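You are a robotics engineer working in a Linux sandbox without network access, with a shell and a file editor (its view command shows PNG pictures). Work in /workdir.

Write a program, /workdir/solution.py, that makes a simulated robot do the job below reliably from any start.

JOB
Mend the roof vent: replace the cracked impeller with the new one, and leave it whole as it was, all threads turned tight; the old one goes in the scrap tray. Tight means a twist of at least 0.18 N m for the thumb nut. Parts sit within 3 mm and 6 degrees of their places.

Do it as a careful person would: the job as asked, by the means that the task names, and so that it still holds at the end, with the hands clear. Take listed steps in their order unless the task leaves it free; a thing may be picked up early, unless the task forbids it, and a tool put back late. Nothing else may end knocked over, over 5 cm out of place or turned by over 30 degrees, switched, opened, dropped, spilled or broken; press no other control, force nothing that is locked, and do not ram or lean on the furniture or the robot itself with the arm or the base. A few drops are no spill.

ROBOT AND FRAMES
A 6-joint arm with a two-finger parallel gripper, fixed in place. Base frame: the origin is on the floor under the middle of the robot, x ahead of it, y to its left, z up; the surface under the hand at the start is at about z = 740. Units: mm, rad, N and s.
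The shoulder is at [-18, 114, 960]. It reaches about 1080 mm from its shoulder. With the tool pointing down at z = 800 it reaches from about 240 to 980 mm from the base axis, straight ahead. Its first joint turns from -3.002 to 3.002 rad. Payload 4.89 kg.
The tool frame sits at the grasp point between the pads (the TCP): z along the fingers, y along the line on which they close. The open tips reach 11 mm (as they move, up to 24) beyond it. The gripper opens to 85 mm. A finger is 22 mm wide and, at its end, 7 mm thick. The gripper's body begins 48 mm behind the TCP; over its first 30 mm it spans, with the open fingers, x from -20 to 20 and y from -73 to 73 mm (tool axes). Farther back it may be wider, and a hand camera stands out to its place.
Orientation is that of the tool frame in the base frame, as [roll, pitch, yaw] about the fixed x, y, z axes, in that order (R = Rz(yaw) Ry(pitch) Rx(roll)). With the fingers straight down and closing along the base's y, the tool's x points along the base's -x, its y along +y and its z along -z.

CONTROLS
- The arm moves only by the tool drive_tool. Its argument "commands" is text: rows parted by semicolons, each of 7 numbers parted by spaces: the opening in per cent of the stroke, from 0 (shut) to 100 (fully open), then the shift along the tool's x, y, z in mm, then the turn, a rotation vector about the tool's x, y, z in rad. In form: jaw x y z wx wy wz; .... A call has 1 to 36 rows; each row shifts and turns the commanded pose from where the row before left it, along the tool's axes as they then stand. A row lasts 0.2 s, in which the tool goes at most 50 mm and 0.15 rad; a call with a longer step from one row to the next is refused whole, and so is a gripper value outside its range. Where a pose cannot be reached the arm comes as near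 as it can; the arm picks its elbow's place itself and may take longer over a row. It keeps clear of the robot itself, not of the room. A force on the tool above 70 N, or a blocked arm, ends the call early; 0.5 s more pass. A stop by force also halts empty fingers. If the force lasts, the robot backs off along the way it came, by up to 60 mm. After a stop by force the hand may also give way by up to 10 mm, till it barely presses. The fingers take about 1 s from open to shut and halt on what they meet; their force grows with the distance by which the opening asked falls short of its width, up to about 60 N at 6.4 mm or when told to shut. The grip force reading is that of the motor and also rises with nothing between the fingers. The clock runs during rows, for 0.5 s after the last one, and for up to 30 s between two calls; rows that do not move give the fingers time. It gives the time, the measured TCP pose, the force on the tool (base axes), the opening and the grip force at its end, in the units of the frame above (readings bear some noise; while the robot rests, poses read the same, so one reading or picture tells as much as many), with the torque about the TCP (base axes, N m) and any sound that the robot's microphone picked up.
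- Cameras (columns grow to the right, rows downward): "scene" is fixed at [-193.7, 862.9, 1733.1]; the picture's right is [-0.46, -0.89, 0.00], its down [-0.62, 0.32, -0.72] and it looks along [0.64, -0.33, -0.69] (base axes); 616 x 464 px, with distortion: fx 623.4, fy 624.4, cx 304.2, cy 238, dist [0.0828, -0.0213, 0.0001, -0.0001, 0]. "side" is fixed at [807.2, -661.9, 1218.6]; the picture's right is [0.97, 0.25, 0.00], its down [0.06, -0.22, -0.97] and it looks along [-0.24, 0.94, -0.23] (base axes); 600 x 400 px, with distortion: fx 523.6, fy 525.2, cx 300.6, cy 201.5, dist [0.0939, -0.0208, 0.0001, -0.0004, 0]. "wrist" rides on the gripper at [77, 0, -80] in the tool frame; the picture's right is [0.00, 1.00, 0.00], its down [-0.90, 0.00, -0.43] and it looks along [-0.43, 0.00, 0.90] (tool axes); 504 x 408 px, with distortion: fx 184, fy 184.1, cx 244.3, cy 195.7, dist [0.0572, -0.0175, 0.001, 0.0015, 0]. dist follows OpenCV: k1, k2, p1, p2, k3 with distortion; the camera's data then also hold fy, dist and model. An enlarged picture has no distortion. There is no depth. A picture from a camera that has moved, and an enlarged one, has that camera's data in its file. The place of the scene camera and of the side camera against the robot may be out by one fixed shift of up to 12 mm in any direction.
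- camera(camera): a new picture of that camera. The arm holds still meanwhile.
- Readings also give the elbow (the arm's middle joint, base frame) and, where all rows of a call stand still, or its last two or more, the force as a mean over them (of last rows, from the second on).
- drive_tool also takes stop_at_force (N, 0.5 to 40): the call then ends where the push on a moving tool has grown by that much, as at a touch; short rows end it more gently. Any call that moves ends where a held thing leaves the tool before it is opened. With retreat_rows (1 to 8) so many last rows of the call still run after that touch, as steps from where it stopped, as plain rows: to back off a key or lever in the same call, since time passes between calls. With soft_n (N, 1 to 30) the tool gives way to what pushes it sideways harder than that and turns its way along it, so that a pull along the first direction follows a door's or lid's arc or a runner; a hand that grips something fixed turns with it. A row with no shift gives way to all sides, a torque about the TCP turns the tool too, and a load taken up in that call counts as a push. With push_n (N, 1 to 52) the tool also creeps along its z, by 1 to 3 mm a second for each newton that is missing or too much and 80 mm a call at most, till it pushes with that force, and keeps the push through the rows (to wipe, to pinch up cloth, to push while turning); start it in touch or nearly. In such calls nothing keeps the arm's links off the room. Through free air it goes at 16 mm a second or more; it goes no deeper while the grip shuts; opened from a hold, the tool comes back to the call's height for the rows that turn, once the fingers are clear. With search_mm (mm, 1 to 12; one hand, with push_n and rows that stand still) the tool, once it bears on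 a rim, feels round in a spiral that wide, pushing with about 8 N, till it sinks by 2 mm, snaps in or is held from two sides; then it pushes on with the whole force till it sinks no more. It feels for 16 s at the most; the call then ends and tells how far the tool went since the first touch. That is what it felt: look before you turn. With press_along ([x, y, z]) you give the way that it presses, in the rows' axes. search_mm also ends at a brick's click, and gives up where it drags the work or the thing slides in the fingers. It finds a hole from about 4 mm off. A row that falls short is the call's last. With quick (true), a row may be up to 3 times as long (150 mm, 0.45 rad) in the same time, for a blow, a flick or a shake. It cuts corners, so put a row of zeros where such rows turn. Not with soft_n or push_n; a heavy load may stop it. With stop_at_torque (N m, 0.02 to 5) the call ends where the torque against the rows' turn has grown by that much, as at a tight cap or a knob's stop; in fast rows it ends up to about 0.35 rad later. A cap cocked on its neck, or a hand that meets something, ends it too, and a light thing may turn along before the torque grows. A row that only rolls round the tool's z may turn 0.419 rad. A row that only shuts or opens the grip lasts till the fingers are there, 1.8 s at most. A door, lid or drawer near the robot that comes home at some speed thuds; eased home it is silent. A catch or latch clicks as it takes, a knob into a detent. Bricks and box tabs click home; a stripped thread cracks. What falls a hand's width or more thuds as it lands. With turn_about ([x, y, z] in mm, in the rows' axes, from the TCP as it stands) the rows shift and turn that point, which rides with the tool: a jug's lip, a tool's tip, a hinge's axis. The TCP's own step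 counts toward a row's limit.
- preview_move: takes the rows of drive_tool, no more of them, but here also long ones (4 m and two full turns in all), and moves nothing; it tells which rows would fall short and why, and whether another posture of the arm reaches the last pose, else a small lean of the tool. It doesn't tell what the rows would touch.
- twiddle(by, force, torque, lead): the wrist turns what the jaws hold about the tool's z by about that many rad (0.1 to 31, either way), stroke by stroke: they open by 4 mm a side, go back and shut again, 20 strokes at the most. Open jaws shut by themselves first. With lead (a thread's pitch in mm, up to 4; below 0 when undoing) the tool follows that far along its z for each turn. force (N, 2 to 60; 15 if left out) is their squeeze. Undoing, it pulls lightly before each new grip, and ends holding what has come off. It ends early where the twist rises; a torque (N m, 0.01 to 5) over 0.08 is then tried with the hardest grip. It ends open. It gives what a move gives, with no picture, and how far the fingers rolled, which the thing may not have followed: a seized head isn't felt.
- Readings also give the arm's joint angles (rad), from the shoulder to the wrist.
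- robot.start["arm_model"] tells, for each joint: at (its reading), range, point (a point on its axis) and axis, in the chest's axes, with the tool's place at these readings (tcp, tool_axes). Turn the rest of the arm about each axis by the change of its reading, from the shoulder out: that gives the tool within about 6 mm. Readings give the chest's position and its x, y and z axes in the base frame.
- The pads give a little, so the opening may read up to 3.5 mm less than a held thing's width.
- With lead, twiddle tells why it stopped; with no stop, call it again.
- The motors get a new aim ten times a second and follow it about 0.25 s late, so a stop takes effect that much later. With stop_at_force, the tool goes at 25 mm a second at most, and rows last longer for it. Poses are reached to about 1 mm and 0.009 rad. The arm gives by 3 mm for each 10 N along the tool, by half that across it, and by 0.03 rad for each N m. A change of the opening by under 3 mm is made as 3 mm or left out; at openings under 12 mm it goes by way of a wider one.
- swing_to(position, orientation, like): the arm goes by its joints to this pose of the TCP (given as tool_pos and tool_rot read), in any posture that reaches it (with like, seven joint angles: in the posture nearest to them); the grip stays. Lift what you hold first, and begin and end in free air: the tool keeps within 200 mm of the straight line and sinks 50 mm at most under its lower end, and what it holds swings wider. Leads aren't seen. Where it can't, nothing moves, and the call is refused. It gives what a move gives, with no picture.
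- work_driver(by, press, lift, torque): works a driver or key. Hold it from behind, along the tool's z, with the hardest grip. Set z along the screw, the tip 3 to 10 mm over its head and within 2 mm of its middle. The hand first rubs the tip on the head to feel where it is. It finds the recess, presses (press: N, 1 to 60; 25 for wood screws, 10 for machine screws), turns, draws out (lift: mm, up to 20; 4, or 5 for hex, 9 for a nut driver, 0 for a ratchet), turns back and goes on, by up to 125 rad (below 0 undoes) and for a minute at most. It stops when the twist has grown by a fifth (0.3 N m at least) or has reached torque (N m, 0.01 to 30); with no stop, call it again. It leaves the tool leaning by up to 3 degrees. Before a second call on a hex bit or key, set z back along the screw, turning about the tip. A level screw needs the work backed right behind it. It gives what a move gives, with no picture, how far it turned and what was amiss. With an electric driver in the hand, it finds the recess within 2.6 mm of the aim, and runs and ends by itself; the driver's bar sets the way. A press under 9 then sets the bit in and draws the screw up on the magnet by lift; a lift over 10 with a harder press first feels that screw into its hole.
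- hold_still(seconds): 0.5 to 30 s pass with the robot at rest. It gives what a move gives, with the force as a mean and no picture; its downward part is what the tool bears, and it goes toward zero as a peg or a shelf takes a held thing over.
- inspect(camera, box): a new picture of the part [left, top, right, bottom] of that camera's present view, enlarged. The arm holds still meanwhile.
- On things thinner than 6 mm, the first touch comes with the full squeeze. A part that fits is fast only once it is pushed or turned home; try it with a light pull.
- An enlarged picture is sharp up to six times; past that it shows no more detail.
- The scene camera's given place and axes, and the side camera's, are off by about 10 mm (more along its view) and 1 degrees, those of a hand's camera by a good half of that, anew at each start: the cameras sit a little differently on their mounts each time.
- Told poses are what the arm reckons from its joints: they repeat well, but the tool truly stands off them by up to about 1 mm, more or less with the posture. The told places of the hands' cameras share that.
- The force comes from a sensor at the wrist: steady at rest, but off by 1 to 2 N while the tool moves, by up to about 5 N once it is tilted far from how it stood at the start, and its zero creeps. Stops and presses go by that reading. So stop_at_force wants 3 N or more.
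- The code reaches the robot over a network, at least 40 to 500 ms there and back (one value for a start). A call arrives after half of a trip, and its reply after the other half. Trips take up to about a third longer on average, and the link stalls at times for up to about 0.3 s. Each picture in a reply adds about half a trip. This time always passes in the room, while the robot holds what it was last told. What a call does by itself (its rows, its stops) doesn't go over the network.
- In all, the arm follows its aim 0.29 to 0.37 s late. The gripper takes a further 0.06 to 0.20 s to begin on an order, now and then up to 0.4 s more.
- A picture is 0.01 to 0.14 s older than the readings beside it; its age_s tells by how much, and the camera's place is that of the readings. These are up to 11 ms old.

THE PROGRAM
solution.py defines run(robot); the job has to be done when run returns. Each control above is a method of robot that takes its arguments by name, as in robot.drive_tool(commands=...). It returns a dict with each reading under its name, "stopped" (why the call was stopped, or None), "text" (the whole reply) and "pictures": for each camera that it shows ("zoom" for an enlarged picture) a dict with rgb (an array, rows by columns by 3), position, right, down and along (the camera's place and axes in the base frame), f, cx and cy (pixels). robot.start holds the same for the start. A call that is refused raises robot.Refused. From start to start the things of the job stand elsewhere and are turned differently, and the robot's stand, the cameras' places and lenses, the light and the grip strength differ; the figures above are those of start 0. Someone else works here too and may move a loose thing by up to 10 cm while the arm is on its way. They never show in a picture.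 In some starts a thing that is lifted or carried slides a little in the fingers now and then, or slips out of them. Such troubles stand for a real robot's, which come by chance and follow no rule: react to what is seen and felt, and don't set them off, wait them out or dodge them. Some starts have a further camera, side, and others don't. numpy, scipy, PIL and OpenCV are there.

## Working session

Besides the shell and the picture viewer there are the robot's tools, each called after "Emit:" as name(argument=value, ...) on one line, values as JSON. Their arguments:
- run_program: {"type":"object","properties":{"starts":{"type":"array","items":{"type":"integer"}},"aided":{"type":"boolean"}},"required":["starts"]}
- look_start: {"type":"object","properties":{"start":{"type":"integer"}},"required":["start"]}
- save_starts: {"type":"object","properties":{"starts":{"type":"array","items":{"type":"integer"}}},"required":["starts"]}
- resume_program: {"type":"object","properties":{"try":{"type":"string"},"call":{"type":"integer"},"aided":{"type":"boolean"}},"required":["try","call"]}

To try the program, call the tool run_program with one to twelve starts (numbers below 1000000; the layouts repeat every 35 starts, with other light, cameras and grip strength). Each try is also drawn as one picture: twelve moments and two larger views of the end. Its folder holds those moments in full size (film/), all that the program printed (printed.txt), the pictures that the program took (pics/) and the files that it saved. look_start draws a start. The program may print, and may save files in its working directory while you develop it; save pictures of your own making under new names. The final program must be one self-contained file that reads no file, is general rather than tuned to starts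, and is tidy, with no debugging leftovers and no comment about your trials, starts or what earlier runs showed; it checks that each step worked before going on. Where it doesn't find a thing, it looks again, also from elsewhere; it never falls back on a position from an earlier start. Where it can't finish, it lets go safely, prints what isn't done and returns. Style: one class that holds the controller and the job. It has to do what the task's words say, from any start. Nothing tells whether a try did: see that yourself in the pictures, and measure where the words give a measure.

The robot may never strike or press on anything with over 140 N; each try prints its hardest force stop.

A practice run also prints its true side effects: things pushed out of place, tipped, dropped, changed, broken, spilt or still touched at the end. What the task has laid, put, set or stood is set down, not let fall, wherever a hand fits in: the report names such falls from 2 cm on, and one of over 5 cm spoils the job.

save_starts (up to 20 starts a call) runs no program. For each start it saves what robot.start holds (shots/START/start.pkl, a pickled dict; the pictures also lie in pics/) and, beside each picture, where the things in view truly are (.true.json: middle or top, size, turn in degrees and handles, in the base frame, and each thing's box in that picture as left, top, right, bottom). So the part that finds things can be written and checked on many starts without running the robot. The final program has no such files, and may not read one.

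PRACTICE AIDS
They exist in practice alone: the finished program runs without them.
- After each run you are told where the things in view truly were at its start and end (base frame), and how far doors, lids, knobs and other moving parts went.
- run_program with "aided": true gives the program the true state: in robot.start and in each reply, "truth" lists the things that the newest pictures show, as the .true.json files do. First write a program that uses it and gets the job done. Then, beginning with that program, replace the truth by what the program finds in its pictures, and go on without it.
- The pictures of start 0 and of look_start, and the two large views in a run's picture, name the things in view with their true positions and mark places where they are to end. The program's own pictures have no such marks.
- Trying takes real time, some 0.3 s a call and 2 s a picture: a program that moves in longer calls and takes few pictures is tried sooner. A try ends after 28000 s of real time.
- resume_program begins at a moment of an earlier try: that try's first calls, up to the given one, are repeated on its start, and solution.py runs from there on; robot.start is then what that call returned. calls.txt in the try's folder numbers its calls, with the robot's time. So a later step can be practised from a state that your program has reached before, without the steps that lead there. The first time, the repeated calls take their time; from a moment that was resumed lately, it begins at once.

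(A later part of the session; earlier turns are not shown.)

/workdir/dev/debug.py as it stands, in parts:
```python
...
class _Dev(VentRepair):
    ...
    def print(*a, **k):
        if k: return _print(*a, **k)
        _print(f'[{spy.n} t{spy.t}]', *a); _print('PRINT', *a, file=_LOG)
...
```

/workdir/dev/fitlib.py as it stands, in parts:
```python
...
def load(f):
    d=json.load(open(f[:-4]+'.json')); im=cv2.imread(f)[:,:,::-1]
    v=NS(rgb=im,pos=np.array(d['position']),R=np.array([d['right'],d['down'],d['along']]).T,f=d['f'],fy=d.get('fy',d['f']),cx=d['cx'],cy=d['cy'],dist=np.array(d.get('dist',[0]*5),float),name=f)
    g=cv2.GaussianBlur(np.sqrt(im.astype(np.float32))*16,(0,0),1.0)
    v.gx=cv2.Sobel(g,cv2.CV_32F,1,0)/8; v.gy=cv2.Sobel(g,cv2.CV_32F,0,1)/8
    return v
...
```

```bash
cd /workdir; sed -n 780,1100p dev/main.py; cat dev/debug.py; cat dev/build.sh; cat dev/ed.py
```

```text
            short = max(self.stretch(raised(tool, height)) for height in (0, rise)) - MAX_STRETCH
            room = 12 if self.off_axis(pose) < 5 else min(self.clearance(part, tool), 12)
            return room - 10 * max(short, 0) - 2 * abs(choice[0]) - 20 * choice[1]

        return gripping(*max(product(np.linspace(-2.4, 2.4, 17), np.arange(0, 0.6, 0.05)), key=merit))

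    def hover(self, part, pose):
        """The tool pose over a part from which it is measured and then taken."""
        return raised(self.stance(part, pose), 45)

    def close_on(self, part):
        self.jaws(0)
        if abs(self.width - part.waist) > 3.5:
            self.jaws(part.waist + 16)
            raise RuntimeError(f"the fingers missed the {part.name}")
        self.held, self.grip = part, inv(self.tool) @ self.where[part]

    def release(self, gap=14):
        part, self.held = self.held, None
        self.where[part] = self.tool @ self.grip
        self.jaws(part.waist + gap)

    def grasp(self, part):
        """Comes down on a part that has just been found and grips it."""
        pose = self.where[part]
        goal = self.stance(part, pose)
        approach = (part.bite + 8) * pose[:3, 2]
        self.move(pose_of(approach) @ goal)
        if self.feel(goal[:3, 3] - self.aim[:3, 3], 2.5) and norm(
                self.tool[:3, 3] - goal[:3, 3]) > 3:
            raise RuntimeError(f"the fingers met something on their way to the {part.name}")
        self.close_on(part)

    def resists(self):
        """Whether the held part withstands a light pull. If not, it ends a little raised."""
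        self.rest()
        slack, height = self.thrust, self.aim[2, 3]
        for _ in range(4):
            self.nudge(1.6)
            if self.thrust < slack - 4.5:
                self.nudge(height - self.aim[2, 3])
                return True
        return False

    def take(self, part):
        """Grips a part that has just been found, frees it from the vent and lifts it."""
        fitted = self.off_axis(self.where[part]) < 5
        self.grasp(part)
        self.fastened.discard(part)
        if fitted and part == NUT:
            self.unscrew()
        elif fitted:
            self.pull_off()
        self.rise()

    def rise(self):
        self.move(self.within_reach(raised(self.aim, max(self.travel_height() - self.aim[2, 3], 0))))

    def pull_off(self):
        """Pulls harder step by step until the held part comes up."""
        self.rest()
        slack, start = self.thrust, self.aim[2, 3]
        while self.thrust > slack - PUSH_LIMIT and self.aim[2, 3] < start + 42:
            self.nudge(7)
            if self.tool[2, 3] > start + 5 and self.thrust > slack - 8:
                return
        self.nudge(start - self.aim[2, 3])
        raise RuntimeError(f"the {self.held.name} does not come off")

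    def check_grip(self):
        """Measures how the held part sits in the fingers."""
        fit = self.sight(self.held, self.tool @ self.grip, 14)
        if not fit:
            raise RuntimeError(f"the {self.held.name} is out of place in the fingers")
        grip = inv(self.tool) @ fit.pose
        if self.held in (COWL, NUT):
            grip = grip @ pose_of(turn=yaw_of(inv(grip) @ self.grip) * UP)
        self.grip = grip

    def holding_at(self, foot, yaw):
        """The tool pose that holds the part upright, with its foot at this position."""
        return pose_of(foot + self.held.height * UP, yaw * UP) @ inv(self.grip)

    def yaw_for_roll(self, position, roll=0.0):
        """The held part's yaw when it is over this position with the wrist at this roll."""
        return yaw_of(self.pointing_down(position, roll) @ self.grip)

    def set_down(self, spot):
        """Lowers the held part from close over the spot. Lets go only if it stands there."""
        self.move(self.within_reach(self.holding_at(spot + 45 * UP, self.yaw_for_roll(spot))))
        touched = self.feel(-35 * UP, 5) or self.feel(-18 * UP)
        if not touched or self.underside() > spot[2] + 6:
            self.rise()
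            return False
        self.release()
        return True

    def park(self):
        """Stands the held part on a bare spot of the bench."""
        for _ in range(3):
            spot = self.clear_spot(self.held)
            self.block_spot(spot, self.held.radius)
            self.travel(self.holding_at(spot + 45 * UP, self.yaw_for_roll(spot)))
            try:
                self.check_grip()
            except RuntimeError as trouble:
                print(f"{trouble}; setting it down by feel")
            if self.set_down(spot):
                return
        raise RuntimeError(f"the {self.held.name} could not be stood on the bench")

    def scrap(self):
        """Stands the held impeller in the middle of the tray."""
        self.find_tray()
        for _ in range(3):
            spot = self.tray[:3, 3] + TRAY_FLOOR * UP
            self.travel(self.holding_at(spot + 80 * UP, self.yaw_for_roll(spot)))
            self.find_tray()
            if norm(self.tray[:2, 3] - spot[:2]) < 12:
                self.check_grip()
                if self.set_down(spot):
                    return
        raise RuntimeError("the cracked impeller could not be stood in the tray")

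    def lower_onto_vent(self, yaw, entry, rest):
        """Brings the held part down the vent's axis until its foot bears at the rest height.

        entry is the height at which a part that is not centred would come to bear instead.
        """
        self.travel(self.holding_at(self.vent + (SEAT[NUT] + HEADROOM) * UP, yaw()))
        self.check_grip()
        self.move(self.holding_at(self.vent + (entry + 5) * UP, yaw()))
        enough = self.bench + min((entry + rest) / 2, rest + 3)
        touched = self.feel((rest - 4 - entry - 5) * UP)
        if touched and self.underside() > enough:
            down = (self.tool[:3, :3].T @ -UP).tolist()
            self.follow([self.aim] * 5, push_n=8, search_mm=5, press_along=down)
            self.aim = self.tool.copy()
            touched = self.feel((self.bench + rest - 4 - self.underside()) * UP)
        if not touched or self.underside() > enough:
            raise RuntimeError(f"the {self.held.name} did not go onto the vent")

    # ---- The nut ----

    def regrip_nut(self, roll):
        """Lets go of the nut on its thread, rolls the wrist and takes it again on its axis."""
        self.release(10)
        top = max(self.where[NUT][2, 3], self.bench + SEAT[NUT])
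        self.where[NUT] = pose_of((*self.vent[:2], top))
        goal = self.pointing_down(self.where[NUT][:3, 3] + (tip_reach(NUT.waist) - NUT.bite) * UP, roll)
        self.move(goal @ pose_of(turn=(roll - self.roll_of(self.aim)) * UP))
        self.spin(roll - self.roll_of(self.aim), 0.4)
        self.close_on(NUT)

    def unscrew(self):
        for _ in range(20):
            self.spin(SWING - self.roll_of(self.aim), 0.4, PITCH)
            if not self.resists():
                return
            self.regrip_nut(-SWING)
        raise RuntimeError("the thumb nut does not come off its thread")

    def bear_down(self, force):
        """Presses lightly on the held part. Returns how far the aim went down for it."""
        self.rest()
        slack, height = self.thrust, self.aim[2, 3]
        while self.thrust < slack + force and height - self.aim[2, 3] < 5:
            self.nudge(-0.7)
        return self.tool[2, 3] - self.aim[2, 3]

    def start_thread(self):
        """Sets the nut on the spindle and turns it under a light push until it holds."""
        self.lower_onto_vent(lambda: self.yaw_for_roll(self.vent, SWING - 0.1),
                             SPINDLE_TIP, THREAD_START)
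        for _ in range(3):
            preload = self.bear_down(3)
            if self.spin(-SWING - self.roll_of(self.aim), 0.14, PITCH, pose_of(self.vent),
                         stop_at_torque=0.15):
                break
            self.nudge(preload)
            if self.resists():
                return
            self.spin(SWING - self.roll_of(self.aim), 0.14, 0, pose_of(self.vent))
            self.feel(-10 * UP)
        raise RuntimeError("the thumb nut did not take its thread")

    def screw_on(self):
        """Runs the nut down stroke by stroke, slowly near its seat, and turns it tight."""
        self.start_thread()
        for _ in range(16):
            self.regrip_nut(SWING)
            gap = self.where[NUT][2, 3] - self.bench - SEAT[NUT]
            if self.spin(0.8 - 2 * SWING, 0.4 if gap > 2.5 else 0.1, PITCH, stop_at_torque=0.09):
                if self.tighten():
                    self.release()
                    self.fastened.add(NUT)
                    return
        raise RuntimeError("the thumb nut does not get tight")

    def tighten(self):
        """Turns on in small steps until the twist is reached, if the wrist's range allows."""
        while self.roll_of(self.aim) > -SWING - 0.1:
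            self.spin(-0.025 if self.twist - self.idle_twist > 0.1 else -0.05, 0.1)
            if self.twist - self.idle_twist >= TIGHT:
                return True
        return False

    # ---- The job ----

    def fit_impeller(self):
        """Slides the new impeller down the spindle, its blades where the old one's were."""
        def yaw():
            natural = self.yaw_for_roll(self.vent)
            return natural + wrap(self.blade_yaw - natural, BLADE_GAP)

        self.lower_onto_vent(yaw, SPINDLE_TIP, SEAT[NEW] - NEW.height)
        self.release()

    def snap_on(self):
        """Sets the cowl on the housing, turned as it was, pushes it home and tries it."""
        self.lower_onto_vent(lambda: 0.0, HOUSING_TOP + 2, SEAT[COWL] - COWL.height + 2.3)
        self.rest()
        slack, height = self.thrust, self.aim[2, 3]
        while self.thrust < slack + PUSH_LIMIT and height - self.aim[2, 3] < 42:
            self.nudge(-3.5)
            if "snap" in self.reply["text"]:
                break
        self.nudge(self.tool[2, 3] - self.aim[2, 3])
        if not self.resists():
            raise RuntimeError("the cowl did not snap on")
        self.release()
        self.fastened.add(COWL)

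    def parked(self, part, pose):
        return (self.off_axis(pose) > part.radius + 100 and tilt_of(pose) < 0.12
                and abs(pose[2, 3] - self.bench - part.height) < 3)

    def scrapped(self, part, pose):
        self.find_tray()
        x, y, top = apply(inv(self.tray), pose[:3, 3])
        return (max(abs(x), abs(y)) < TRAY_SIDE / 2 - part.radius + 4
                and top < TRAY_FLOOR + part.height + 4)

    def secured(self, part, pose):
        return part in self.fastened and self.seated(part, pose)

    def let_go(self):
        """Frees the hand without dropping anything, and lifts it clear."""
        if self.held and self.off_axis(self.tool @ self.grip) < 5 and self.resists():
            self.release()
        self.rise()
        if self.held:
            self.park()
            self.rise()

    def bring(self, part, deliver, arrived):
        """Takes and delivers the part until a look at it shows that it has arrived."""
        for attempt in range(ATTEMPTS + 1):
            try:
                self.let_go()
                if deliver == self.park and attempt == 0:
                    self.survey()
                pose = self.find(part)
                self.idle_twist = self.twist
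                if part == OLD and self.blade_yaw is None:
                    self.blade_yaw = yaw_of(pose)
                if arrived(part, pose):
                    return
                if attempt:
                    print(f"Taking the {part.name} again")
                if attempt < ATTEMPTS:
                    self.take(part)
                    deliver()
            except RuntimeError as trouble:
                print(f"Setback: {trouble}")
        raise RuntimeError(f"the {part.name} did not get to its place")

    def mend(self):
        self.measure_vent()
        self.bring(COWL, self.park, self.parked)
        for part in (NUT, OLD):
            self.where[part] = pose_of(self.vent + SEAT[part] * UP)
        self.bring(NUT, self.park, self.parked)
        self.bring(OLD, self.scrap, self.scrapped)
        self.bring(NEW, self.fit_impeller, self.seated)
        self.bring(NUT, self.screw_on, self.secured)
        self.bring(COWL, self.snap_on, self.secured)
        self.travel(self.pointing_down(self.beside_vent(-200, 0, 280)))
        print("done")


def run(robot):
    VentRepair(robot).mend()

# ======== DEV WRAPPER ========
import time as _time, traceback as _tb, pickle as _pk
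np.set_printoptions(precision=2, suppress=True, linewidth=200)
_LOG = open('log.txt', 'w', buffering=1)
def _log(*a): print(*a, file=_LOG)
DROP = None; MAXDROP = 5; SALT = 1
#OPTS
class _Spy:
    def __init__(s, r): s.r = r; s.start = r.start; s.Refused = r.Refused; s.n = 0; s.truth = {}; s.t = 0; s.job = None; s.drops = 0; s.rng = np.random.default_rng([SALT] + [abs(int(10 * x)) for x in r.start['tool_pos']] + [int(r.start['pictures']['scene']['f'] * 10)] if 'pictures' in r.start and 'scene' in r.start['pictures'] else 1)
    def __getattr__(s, name):
        def call(**k):
            s.n += 1
            rep = None
            job = s.job
            if DROP and name == 'drive_tool' and job and job.held and s.drops < MAXDROP and _tb.extract_stack()[-3].name == 'move' and job.underside() > job.bench - 5:
                rows = k['commands'].split('; ')
                hit = np.nonzero(s.rng.random(len(rows)) < DROP[job.held.name])[0]
                if len(hit):
                    s.drops += 1; i = hit[0]
                    rows = rows[:i] + ['%.1f ' % ((job.held.waist + 12) / .85) + r.split(' ', 1)[1] for r in rows[i:i + 4]]
                    s.r.drive_tool(commands='; '.join(rows)); s.n += 1
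                    s.r.drive_tool(commands='0 0 0 0 0 0 0;0 0 0 0 0 0 0' if 0 else '%.1f 0 0 0 0 0 0' % ((job.held.waist + 12) / .85)); s.n += 1
                    rep = dict(s.r.camera(camera='scene')); rep.update(s.r.hold_still(seconds=1.0)); s.n += 1
                    rep.update(width=0.0, stopped='injected: the held thing left the tool')
                    tr = [t for t in s.r.camera(camera='wrist').get('truth', []) if t['name'] == _TRUE.get(job.held.name, job.held.name)]; s.n += 1
                    print('DROP', job.held.name, 'tool rel', np.round(np.array(rep['tool_pos']) - job.vent), '->', [(np.round(t['centre'] - job.vent).tolist(), t['tilt']) for t in tr])
            if rep is None: rep = getattr(s.r, name)(**k)
            for t in rep.get('truth', []) or []: s.truth[t['name']] = t
            if 'tool_pos' in rep and name not in ('camera', 'inspect'):
                s.t = rep['t']
                who = [f.name for f in _tb.extract_stack()[:-1] if f.name not in ('<module>','run','mend','follow','_wrapped')][-3:]
                extra = [l[:75] for l in rep['text'].split('\n') if l.split(':')[0] not in ('t','tool_pos','tool_rot','wrist_force','torque','width','grip_force','joint angles','elbow','chest position','chest axes',"joints allow a turn about the tool's z of",'mean force')]
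                _log(f"{s.n} t{rep['t']}", '/'.join(who), rep['tool_pos'], rep['tool_rot'], 'F', rep['wrist_force'], 'Tz', rep['torque'][2], 'w', rep['width'], *extra)
            return rep
        return call
_TRUE = {'cowl': 'vent cowl'}
_CNT = [0]
def _desc(p): return f"{p[:3,3]} tilt {np.degrees(tilt_of(p)):.1f} yaw {np.degrees(yaw_of(p)):.1f}"
class _Dev(VentRepair):
    def match(s, view, part, guess, *a, **k):
        t0 = _time.process_time(); fit = super().match(view, part, guess, *a, **k); _CNT[0] += 1
        tr = s.robot.truth.get(_TRUE.get(part.name, part.name))
        _log(f"  MATCH#{_CNT[0]} {s.robot.n} {part.name} {view.camera} held={bool(s.held)} guess {guess[:3,3]} ->", f"q {fit.quality:.2f} n {len(fit.points)} {_desc(fit.pose)}" if fit else None, f"cpu {_time.process_time()-t0:.1f}", tr and f"TRUE {tr['centre'][:2]} {tr['foot_top_z'][1]} tilt {tr['tilt']} yaw {tr['yaw']}")
        st = {k: getattr(s, k) for k in ('tool', 'width', 'bench', 'vent', 'mount', 'held', 'grip')}; st['held'] = s.held and s.held.name
        v = {k: x for k, x in vars(view).items() if k not in ('tensor', 'rgb', 'field')}; v['png'] = cv2.imencode('.png', view.rgb)[1].tobytes()
        _pk.dump(dict(state=st, view=v, part=part.name, guess=guess, pose=fit and fit.pose, q=fit and fit.quality, truth=tr), open(f'm{_CNT[0]:03d}.pkl', 'wb'))
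        return fit
    def adjust(s, fits, top=None):
        k = super().adjust(fits, top); _log('  ADJUST', k, s.mount[:3, 3], np.degrees(Rotation.from_matrix(s.mount[:3, :3]).as_rotvec())); return k
    def check_grip(s):
        g = s.grip; super().check_grip(); d = inv(g) @ s.grip
        _log('  GRIP', s.held.name, 'pos', s.grip[:3, 3], 'change', s.grip[:3, 3] - g[:3, 3], 'rot', np.degrees(Rotation.from_matrix(s.grip[:3, :3] @ g[:3, :3].T).as_rotvec()))
    def spot_tray(s, view):
        r = super().spot_tray(view); _log('  TRAY', r, s.tray is not None and _desc(s.tray), s.robot.truth.get('scrap', {}).get('top')); return r
    def bring(s, part, deliver, *a):
        _log('==== BRING', part.name, deliver.__name__, 'call', s.robot.n); return super().bring(part, deliver, *a)
_print = print
def run(robot):
    global print
    spy = _Spy(robot)
    def print(*a, **k):
        if k: return _print(*a, **k)
        _print(f'[{spy.n} t{spy.t}]', *a); _print('PRINT', *a, file=_LOG)
    spy.job = _Dev(spy)
    try: spy.job.mend()
    except RuntimeError as e: print('FAILED', e)
cd /workdir; python3 - "$1" <<'EOP'
import sys,ast
s=open('dev/main.py').read()+open('dev/debug.py').read().replace('#OPTS',sys.argv[1]); ast.parse(s); open('solution.py','w').write(s)
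EOP
class Ed:
    def __init__(s,f='/workdir/dev/main.py'): s.f=f; s.s=open(f).read()
    def rep(s,a,b):
        assert s.s.count(a)==1,(s.s.count(a),a); s.s=s.s.replace(a,b)
    def block(s,a,b,new):
        i=s.s.index(a); k=s.s.index(b,i+1); s.s=s.s[:i]+new+s.s[k:]
    def save(s): open(s.f,'w').write(s.s)
```

```bash
cd /workdir; ls runs | tail -25; grep -h "GRIP" runs/020_start*/log.txt | awk '{print}' | cut -c1-150 | head -64
```

```text
016_start0
016_start1
017_start4
018_start4
019_start4
020_start10
020_start11
020_start12
020_start13
020_start4
020_start5
020_start6
020_start7
020_start8
020_start9
021_start14
021_start15
021_start16
021_start17
021_start18
021_start19
021_start20
021_start21
021_start22
021_start23
  GRIP cowl pos [-0.3   0.16  5.03] change [-0.12 -0.16 -0.11] rot [-0.01  0.51 -0.  ]
  GRIP thumb nut pos [-1.1   0.21 13.77] change [-0.71  0.19 -0.02] rot [-0.09 -0.28  0.  ]
  GRIP cracked impeller pos [-0.27  0.14  7.48] change [-0.26 -0.23  0.06] rot [ 0.17  0.21 -0.17]
  GRIP new impeller pos [-0.1   0.59  7.8 ] change [-0.2   0.65 -0.04] rot [-0.01  0.04  0.14]
  GRIP thumb nut pos [ 1.27 -0.29 13.32] change [1.24 0.34 0.5 ] rot [0.17 0.25 0.  ]
  GRIP cowl pos [-0.51 -0.03  4.4 ] change [-0.06  0.01 -0.04] rot [ 0.06  0.12 -0.  ]
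  GRIP cowl pos [-0.64  0.24  4.34] change [-0.69 -0.42  0.28] rot [-0.04  0.8   0.  ]
  GRIP thumb nut pos [ 0.3   0.71 13.19] change [ 0.21  1.15 -0.64] rot [0.09 0.89 0.01]
  GRIP cracked impeller pos [-0.28  0.42  8.07] change [-0.5   0.45  0.74] rot [ 0.    0.29 -0.46]
  GRIP new impeller pos [0.27 0.23 8.15] change [-0.01  0.27  0.13] rot [-0.21  0.39  0.1 ]
  GRIP thumb nut pos [-0.01 -0.67 13.05] change [-0.36 -0.82  0.48] rot [0.33 0.49 0.  ]
  GRIP cowl pos [-0.66  0.06  4.07] change [-0.37 -0.46  0.07] rot [ 0.13  0.2  -0.  ]
  GRIP cowl pos [0.35 0.13 3.45] change [ 0.02  0.01 -0.4 ] rot [-0.01  0.03  0.  ]
  GRIP thumb nut pos [-0.94  0.19 13.  ] change [-0.99 -0.14  0.02] rot [ 0.07  0.47 -0.  ]
  GRIP cracked impeller pos [0.41 0.61 3.02] change [ 0.13  0.67 -4.76] rot [ 0.04  0.36 -4.56]
  GRIP new impeller pos [-0.44  0.54  8.  ] change [-0.43  0.29  0.34] rot [-0.35  0.21 -0.2 ]
  GRIP thumb nut pos [ 1.4  -0.18 12.6 ] change [ 1.16 -0.07  0.14] rot [-0.11  0.58  0.  ]
  GRIP cowl pos [-0.17  0.2   4.14] change [-0.34 -0.49  0.01] rot [0.08 0.04 0.  ]
  GRIP cowl pos [0.52 0.69 4.42] change [0.08 0.16 0.01] rot [-0.06  0.01 -0.  ]
  GRIP thumb nut pos [-0.21  0.64 15.14] change [-0.22  1.21  2.19] rot [ 0.14 -0.07 -0.  ]
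  GRIP cracked impeller pos [1.03 0.6  7.87] change [0.09 0.06 0.23] rot [0.14 0.05 0.13]
  GRIP new impeller pos [1.28 0.76 7.82] change [0.03 0.32 0.05] rot [-0.01  0.22  0.16]
  GRIP thumb nut pos [-1.07 -0.39 12.84] change [-0.88 -0.65  0.38] rot [-0.22  0.08  0.  ]
  GRIP cowl pos [-0.22  0.88  4.4 ] change [-0.14  0.22  0.15] rot [ 0.09  0.17 -0.  ]
  GRIP cowl pos [ 0.27 -0.03  3.75] change [-0.18 -0.06 -0.02] rot [-0.2   0.19  0.  ]
  GRIP cracked impeller pos [-0.04 -0.    8.41] change [ 0.29 -0.16  0.43] rot [ 0.24  0.54 -3.34]
  GRIP new impeller pos [ 0.11  0.23 11.02] change [-0.06  0.97  2.42] rot [0.05 0.37 0.86]
  GRIP thumb nut pos [-1.41  0.2  12.  ] change [-1.24  0.52 -0.21] rot [-0.59  1.16  0.  ]
  GRIP cowl pos [0.3  0.22 9.04] change [0.2  0.57 4.21] rot [-0.06 -0.21 -0.  ]
  GRIP cowl pos [-0.13  0.93  4.21] change [-0.24  0.32  0.39] rot [-0.05  0.2  -0.  ]
  GRIP thumb nut pos [ 0.33  0.55 13.03] change [-0.19  1.3   0.04] rot [-0.12  0.2   0.  ]
  GRIP cracked impeller pos [-0.43  0.85  7.38] change [-0.17  0.66  0.18] rot [ 0.19  0.17 -0.41]
  GRIP new impeller pos [-0.42  0.76  7.97] change [ 0.12  0.39 -0.24] rot [-0.15 -0.03  0.12]
  GRIP thumb nut pos [-0.18 -0.34 12.69] change [-0.56 -0.07 -0.09] rot [0.5  0.56 0.  ]
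  GRIP cowl pos [0.24 0.5  4.38] change [0.18 0.3  0.19] rot [ 0.11  0.26 -0.  ]
  GRIP cowl pos [0.01 0.38 5.16] change [ 0.15 -0.23  0.18] rot [ 0.   -0.34  0.  ]
  GRIP thumb nut pos [-0.8   0.68 12.54] change [-0.16  1.   -0.41] rot [-0.83  0.6   0.  ]
  GRIP cracked impeller pos [0.31 0.58 7.82] change [0.09 0.5  0.57] rot [ 0.2   0.32 -4.7 ]
  GRIP new impeller pos [1.28 0.48 8.33] change [0.54 0.63 0.14] rot [-0.22 -0.02 -0.4 ]
  GRIP thumb nut pos [ 0.05 -0.24 12.8 ] change [-0.47  0.11  0.04] rot [-0.11 -0.06  0.  ]
  GRIP cowl pos [0.66 0.4  4.86] change [ 0.18 -0.07  0.13] rot [ 0.11 -0.06  0.  ]
  GRIP cowl pos [-0.06  0.03  3.74] change [ 0.05  0.01 -0.17] rot [-0.08  0.26 -0.  ]
  GRIP thumb nut pos [ 0.93  0.15 13.34] change [0.89 0.57 0.02] rot [-0.23  0.04 -0.  ]
  GRIP cracked impeller pos [-0.53 -0.12  8.29] change [-0.55 -0.31  0.66] rot [ 0.16  0.31 -0.16]
  GRIP new impeller pos [ 0.34 -0.3   7.3 ] change [-0.25 -0.56 -0.25] rot [-0.03  0.18 -0.14]
  GRIP thumb nut pos [-0.93  0.09 12.84] change [-1.62 -0.57  0.58] rot [ 0.1   0.26 -0.  ]
  GRIP cowl pos [0.49 0.27 3.71] change [-0.31 -0.33  0.28] rot [ 0.12  0.11 -0.  ]
  GRIP cowl pos [-0.06  0.69  9.29] change [0.04 0.51 5.09] rot [-0.05  0.17  0.  ]
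  GRIP thumb nut pos [-0.11  0.8  13.83] change [-0.21  1.47 -0.02] rot [-0.21  0.41  0.  ]
  GRIP cracked impeller pos [0.25 0.77 7.24] change [-0.06  0.27  0.29] rot [ 0.29  0.16 -0.43]
  GRIP new impeller pos [0.03 0.86 7.58] change [-0.36  0.08  0.09] rot [-0.06  0.09  0.2 ]
  GRIP thumb nut pos [ 0.13 -0.23 11.9 ] change [-0.35 -0.19 -0.11] rot [-0.63  0.82  0.  ]
  GRIP cowl pos [-1.06  0.7   4.28] change [-0.12  0.29 -0.05] rot [ 0.17  0.22 -0.  ]
  GRIP cowl pos [0.56 0.04 8.2 ] change [0.18 0.05 3.73] rot [-0.23  0.23  0.  ]
  GRIP thumb nut pos [-0.63 -0.04 12.81] change [-0.59 -0.31  0.05] rot [ 0.02  0.23 -0.  ]
  GRIP cracked impeller pos [-0.24  0.07  8.34] change [-0.25  0.14  0.61] rot [ 0.13  0.4  -0.47]
  GRIP new impeller pos [0.11 0.11 8.04] change [0.08 0.17 0.44] rot [-0.02 -0.16  0.05]
  GRIP thumb nut pos [ 0.7  -0.29 13.06] change [ 0.54 -0.26  0.44] rot [-0.01  0.07 -0.  ]
  GRIP cowl pos [ 0.15 -0.07  4.86] change [ 0.02 -0.5   0.3 ] rot [0.03 0.53 0.  ]
```

```bash
cd /workdir; grep -B3 -A1 "slipped" runs/020_start*/log.txt | cut -c1-260; sed -n '/BRING thumb nut park/,/BRING cracked/p' runs/020_start4/log.txt | tail -22 | cut -c1-200
```

```text
runs/020_start12/log.txt-  GRIP cowl pos [0.35 0.13 3.45] change [ 0.02  0.01 -0.4 ] rot [-0.01  0.03  0.  ]
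runs/020_start12/log.txt-40 t76.2 park/set_down/move [543.7, 381.8, 872.7] [3.138, 0.004, -2.691] F [-0.2, -0.3, -0.5] Tz 0.03 w 29.2
runs/020_start12/log.txt-41 t78.5 park/set_down/feel [543.6, 381.7, 848.8] [3.14, 0.004, -2.691] F [-2.0, -1.5, 7.7] Tz 0.02 w 0.0 stopped in row 8: the force on the tool changed by as much as was asked; th
runs/020_start12/log.txt:PRINT Setback: the cowl slipped out of the fingers
runs/020_start12/log.txt-42 t79.5 let_go/rise/move [543.6, 381.7, 861.5] [3.138, 0.004, -2.691] F [-0.2, -0.1, 0.0] Tz 0.01 w 0.0 stopped in row 3: the held thing left the tool; the commanded pose is now t
--
runs/020_start12/log.txt-167 t293.1 take/grasp/feel [498.4, 656.9, 785.4] [3.14, 0.0, -2.327] F [-0.2, -0.7, 0.2] Tz 0.02 w 44.8
runs/020_start12/log.txt-168 t294.8 grasp/close_on/jaws [498.5, 656.9, 785.4] [3.14, 0.0, -2.327] F [-0.3, -0.7, 0.3] Tz 0.02 w 27.8
runs/020_start12/log.txt-169 t296.4 take/rise/move [498.2, 657.0, 886.0] [3.14, 0.0, -2.327] F [-0.2, -0.5, -0.5] Tz 0.02 w 0.0 stopped in row 6: the held thing left the tool; the commanded pose is now t
runs/020_start12/log.txt:PRINT Setback: the new impeller slipped out of the fingers
runs/020_start12/log.txt-170 t297.9 let_go/rise/move [498.3, 657.0, 885.9] [3.14, 0.0, -2.327] F [0.1, -0.3, -0.5] Tz 0.0 w 0.0
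--
runs/020_start4/log.txt-32 t62.3 take/pull_off/nudge [703.8, 611.0, 876.5] [3.138, 0.0, -2.536] F [-1.4, -2.0, -18.0] Tz 0.06 w 29.7
runs/020_start4/log.txt-33 t64.2 take/pull_off/nudge [704.1, 611.1, 891.4] [-3.14, 0.002, -2.536] F [-0.1, 0.3, -0.9] Tz 0.0 w 29.7 heard: pop
runs/020_start4/log.txt-34 t65.5 take/rise/move [703.4, 611.4, 927.4] [-3.14, 0.002, -2.536] F [-0.2, 0.3, -0.2] Tz 0.0 w 0.0 stopped in row 5: the held thing left the tool; the commanded pose is now t
runs/020_start4/log.txt:PRINT Setback: the cowl slipped out of the fingers
runs/020_start4/log.txt-35 t67.0 let_go/rise/move [703.4, 611.4, 927.4] [-3.14, 0.002, -2.536] F [0.1, 0.3, 0.0] Tz 0.0 w 0.0
--
runs/020_start4/log.txt-130 t235.1 unscrew/resists/nudge [703.3, 611.7, 854.4] [-3.142, 0.0, 0.167] F [0.2, 0.6, -0.5] Tz 0.0 w 27.3
runs/020_start4/log.txt-131 t236.7 take/rise/move [703.0, 610.8, 865.8] [-3.142, -0.002, 0.167] F [0.0, -0.1, -0.6] Tz -0.01 w 27.3
runs/020_start4/log.txt-132 t241.3 park/travel/move [550.3, 578.3, 866.0] [3.138, 0.0, -1.993] F [0.3, 0.0, -0.5] Tz 0.01 w 0.0 heard: thud stopped in row 20: the held thing left the tool; the commanded pose is now 
runs/020_start4/log.txt:PRINT Setback: the thumb nut slipped out of the fingers
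runs/020_start4/log.txt-133 t242.8 let_go/rise/move [550.3, 578.3, 866.0] [3.138, 0.0, -1.993] F [0.1, 0.1, 0.0] Tz 0.0 w 0.0
119 t215.8 regrip_nut/release/jaws [704.3, 611.3, 848.2] [3.138, -0.003, 0.166] F [0.0, 0.0, -0.5] Tz 0.0 w 37.4
120 t217.3 unscrew/regrip_nut/move [704.3, 611.3, 848.2] [3.138, -0.003, 0.166] F [0.0, 0.2, -0.3] Tz 0.0 w 37.4
121 t218.6 regrip_nut/move/rest [704.3, 611.3, 848.2] [3.138, -0.003, 0.166] F [-0.2, -0.2, -0.3] Tz 0.0 w 37.4
122 t220.1 unscrew/regrip_nut/move [703.4, 611.3, 846.8] [-3.14, 0.003, 0.166] F [0.0, 0.5, -0.1] Tz 0.01 w 37.4
123 t223.7 unscrew/regrip_nut/spin [703.1, 611.3, 846.7] [-3.138, -0.005, 1.049] F [0.1, 0.5, 0.4] Tz 0.02 w 37.4
124 t225.0 regrip_nut/close_on/jaws [703.7, 610.9, 846.9] [-3.14, -0.005, 1.049] F [2.4, -0.6, 0.8] Tz 0.03 w 27.3
125 t228.5 take/unscrew/spin [703.2, 611.4, 847.6] [-3.14, 0.0, 0.167] F [-0.4, -0.3, 0.3] Tz 0.02 w 27.3
126 t229.8 unscrew/resists/rest [703.2, 611.5, 847.5] [-3.142, -0.002, 0.167] F [0.1, -0.1, 0.5] Tz 0.02 w 27.3
127 t231.2 unscrew/resists/nudge [703.2, 611.6, 849.2] [-3.142, -0.002, 0.167] F [-0.1, 0.6, -0.1] Tz 0.01 w 27.3
128 t232.5 unscrew/resists/nudge [703.5, 611.4, 851.2] [-3.142, -0.002, 0.167] F [0.1, 0.7, -0.2] Tz 0.01 w 27.3
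129 t233.8 unscrew/resists/nudge [703.4, 611.4, 852.6] [-3.142, -0.002, 0.167] F [0.3, 0.5, -0.1] Tz 0.01 w 27.3
130 t235.1 unscrew/resists/nudge [703.3, 611.7, 854.4] [-3.142, 0.0, 0.167] F [0.2, 0.6, -0.5] Tz 0.0 w 27.3
131 t236.7 take/rise/move [703.0, 610.8, 865.8] [-3.142, -0.002, 0.167] F [0.0, -0.1, -0.6] Tz -0.01 w 27.3
132 t241.3 park/travel/move [550.3, 578.3, 866.0] [3.138, 0.0, -1.993] F [0.3, 0.0, -0.5] Tz 0.01 w 0.0 heard: thud stopped in row 20: the held thing left the tool; the commanded pose is now 
PRINT Setback: the thumb nut slipped out of the fingers
133 t242.8 let_go/rise/move [550.3, 578.3, 866.0] [3.138, 0.0, -1.993] F [0.1, 0.1, 0.0] Tz 0.0 w 0.0
134 t244.3 bring/find/jaws [550.3, 578.3, 866.0] [3.138, 0.0, -1.993] F [0.6, 0.0, 0.0] Tz 0.0 w 44.1
135 t246.7 examine/travel/move [550.5, 578.3, 810.9] [-3.136, 0.0, -2.45] F [0.3, 0.6, 0.5] Tz 0.03 w 44.4
  MATCH#14 136 thumb nut wrist held=False guess [550.32 578.14 753.  ] -> q 0.97 n 144 [563.84 580.98 752.26] tilt 0.5 yaw -174.3 cpu 0.2 TRUE [564.0, 581.0] 753.0 tilt 0 yaw 4.0
137 t248.6 examine/travel/move [563.5, 581.0, 811.1] [-3.137, 0.0, -2.459] F [-0.3, -0.3, 0.2] Tz 0.01 w 44.4
  MATCH#15 138 thumb nut wrist held=False guess [563.43 580.72 753.01] -> q 0.93 n 141 [563.82 581.04 752.77] tilt 0.6 yaw 0.0 cpu 0.2 TRUE [564.0, 581.0] 753.0 tilt 0 yaw 4.0
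==== BRING cracked impeller scrap call 138
```

```bash
cd /workdir; python3 - <<'E'
import json,glob
for s in (0,7):
    for f in sorted(glob.glob(f'shots/{s}/pics/*scene*.true.json')):
        for t in json.load(open(f)):
            print(s,{k:v for k,v in t.items() if k not in('box',)})
E
ls runs/020_start4 | head -60; ls runs/020_start4/pics | head -20
```

```text
calls.txt
film
film.png
log.txt
m001.pkl
m002.pkl
m003.pkl
m004.pkl
m005.pkl
m006.pkl
m007.pkl
m008.pkl
m009.pkl
m010.pkl
m011.pkl
m012.pkl
m013.pkl
m014.pkl
m015.pkl
m016.pkl
m017.pkl
m018.pkl
m019.pkl
m020.pkl
m021.pkl
m022.pkl
m023.pkl
m024.pkl
m025.pkl
m026.pkl
m027.pkl
m028.pkl
pics
printed.txt
solution.py
000_scene.json
000_scene.png
000_side.json
000_side.png
000_wrist.json
000_wrist.png
002_scene.json
002_scene.png
003_zoom.json
003_zoom.png
006_zoom.json
006_zoom.png
008_zoom.json
008_zoom.png
010_zoom.json
010_zoom.png
013_zoom.json
013_zoom.png
016_zoom.json
016_zoom.pngTraceback (most recent call last):
  File "<stdin>", line 5, in <module>
AttributeError: 'str' object has no attribute 'items'
```

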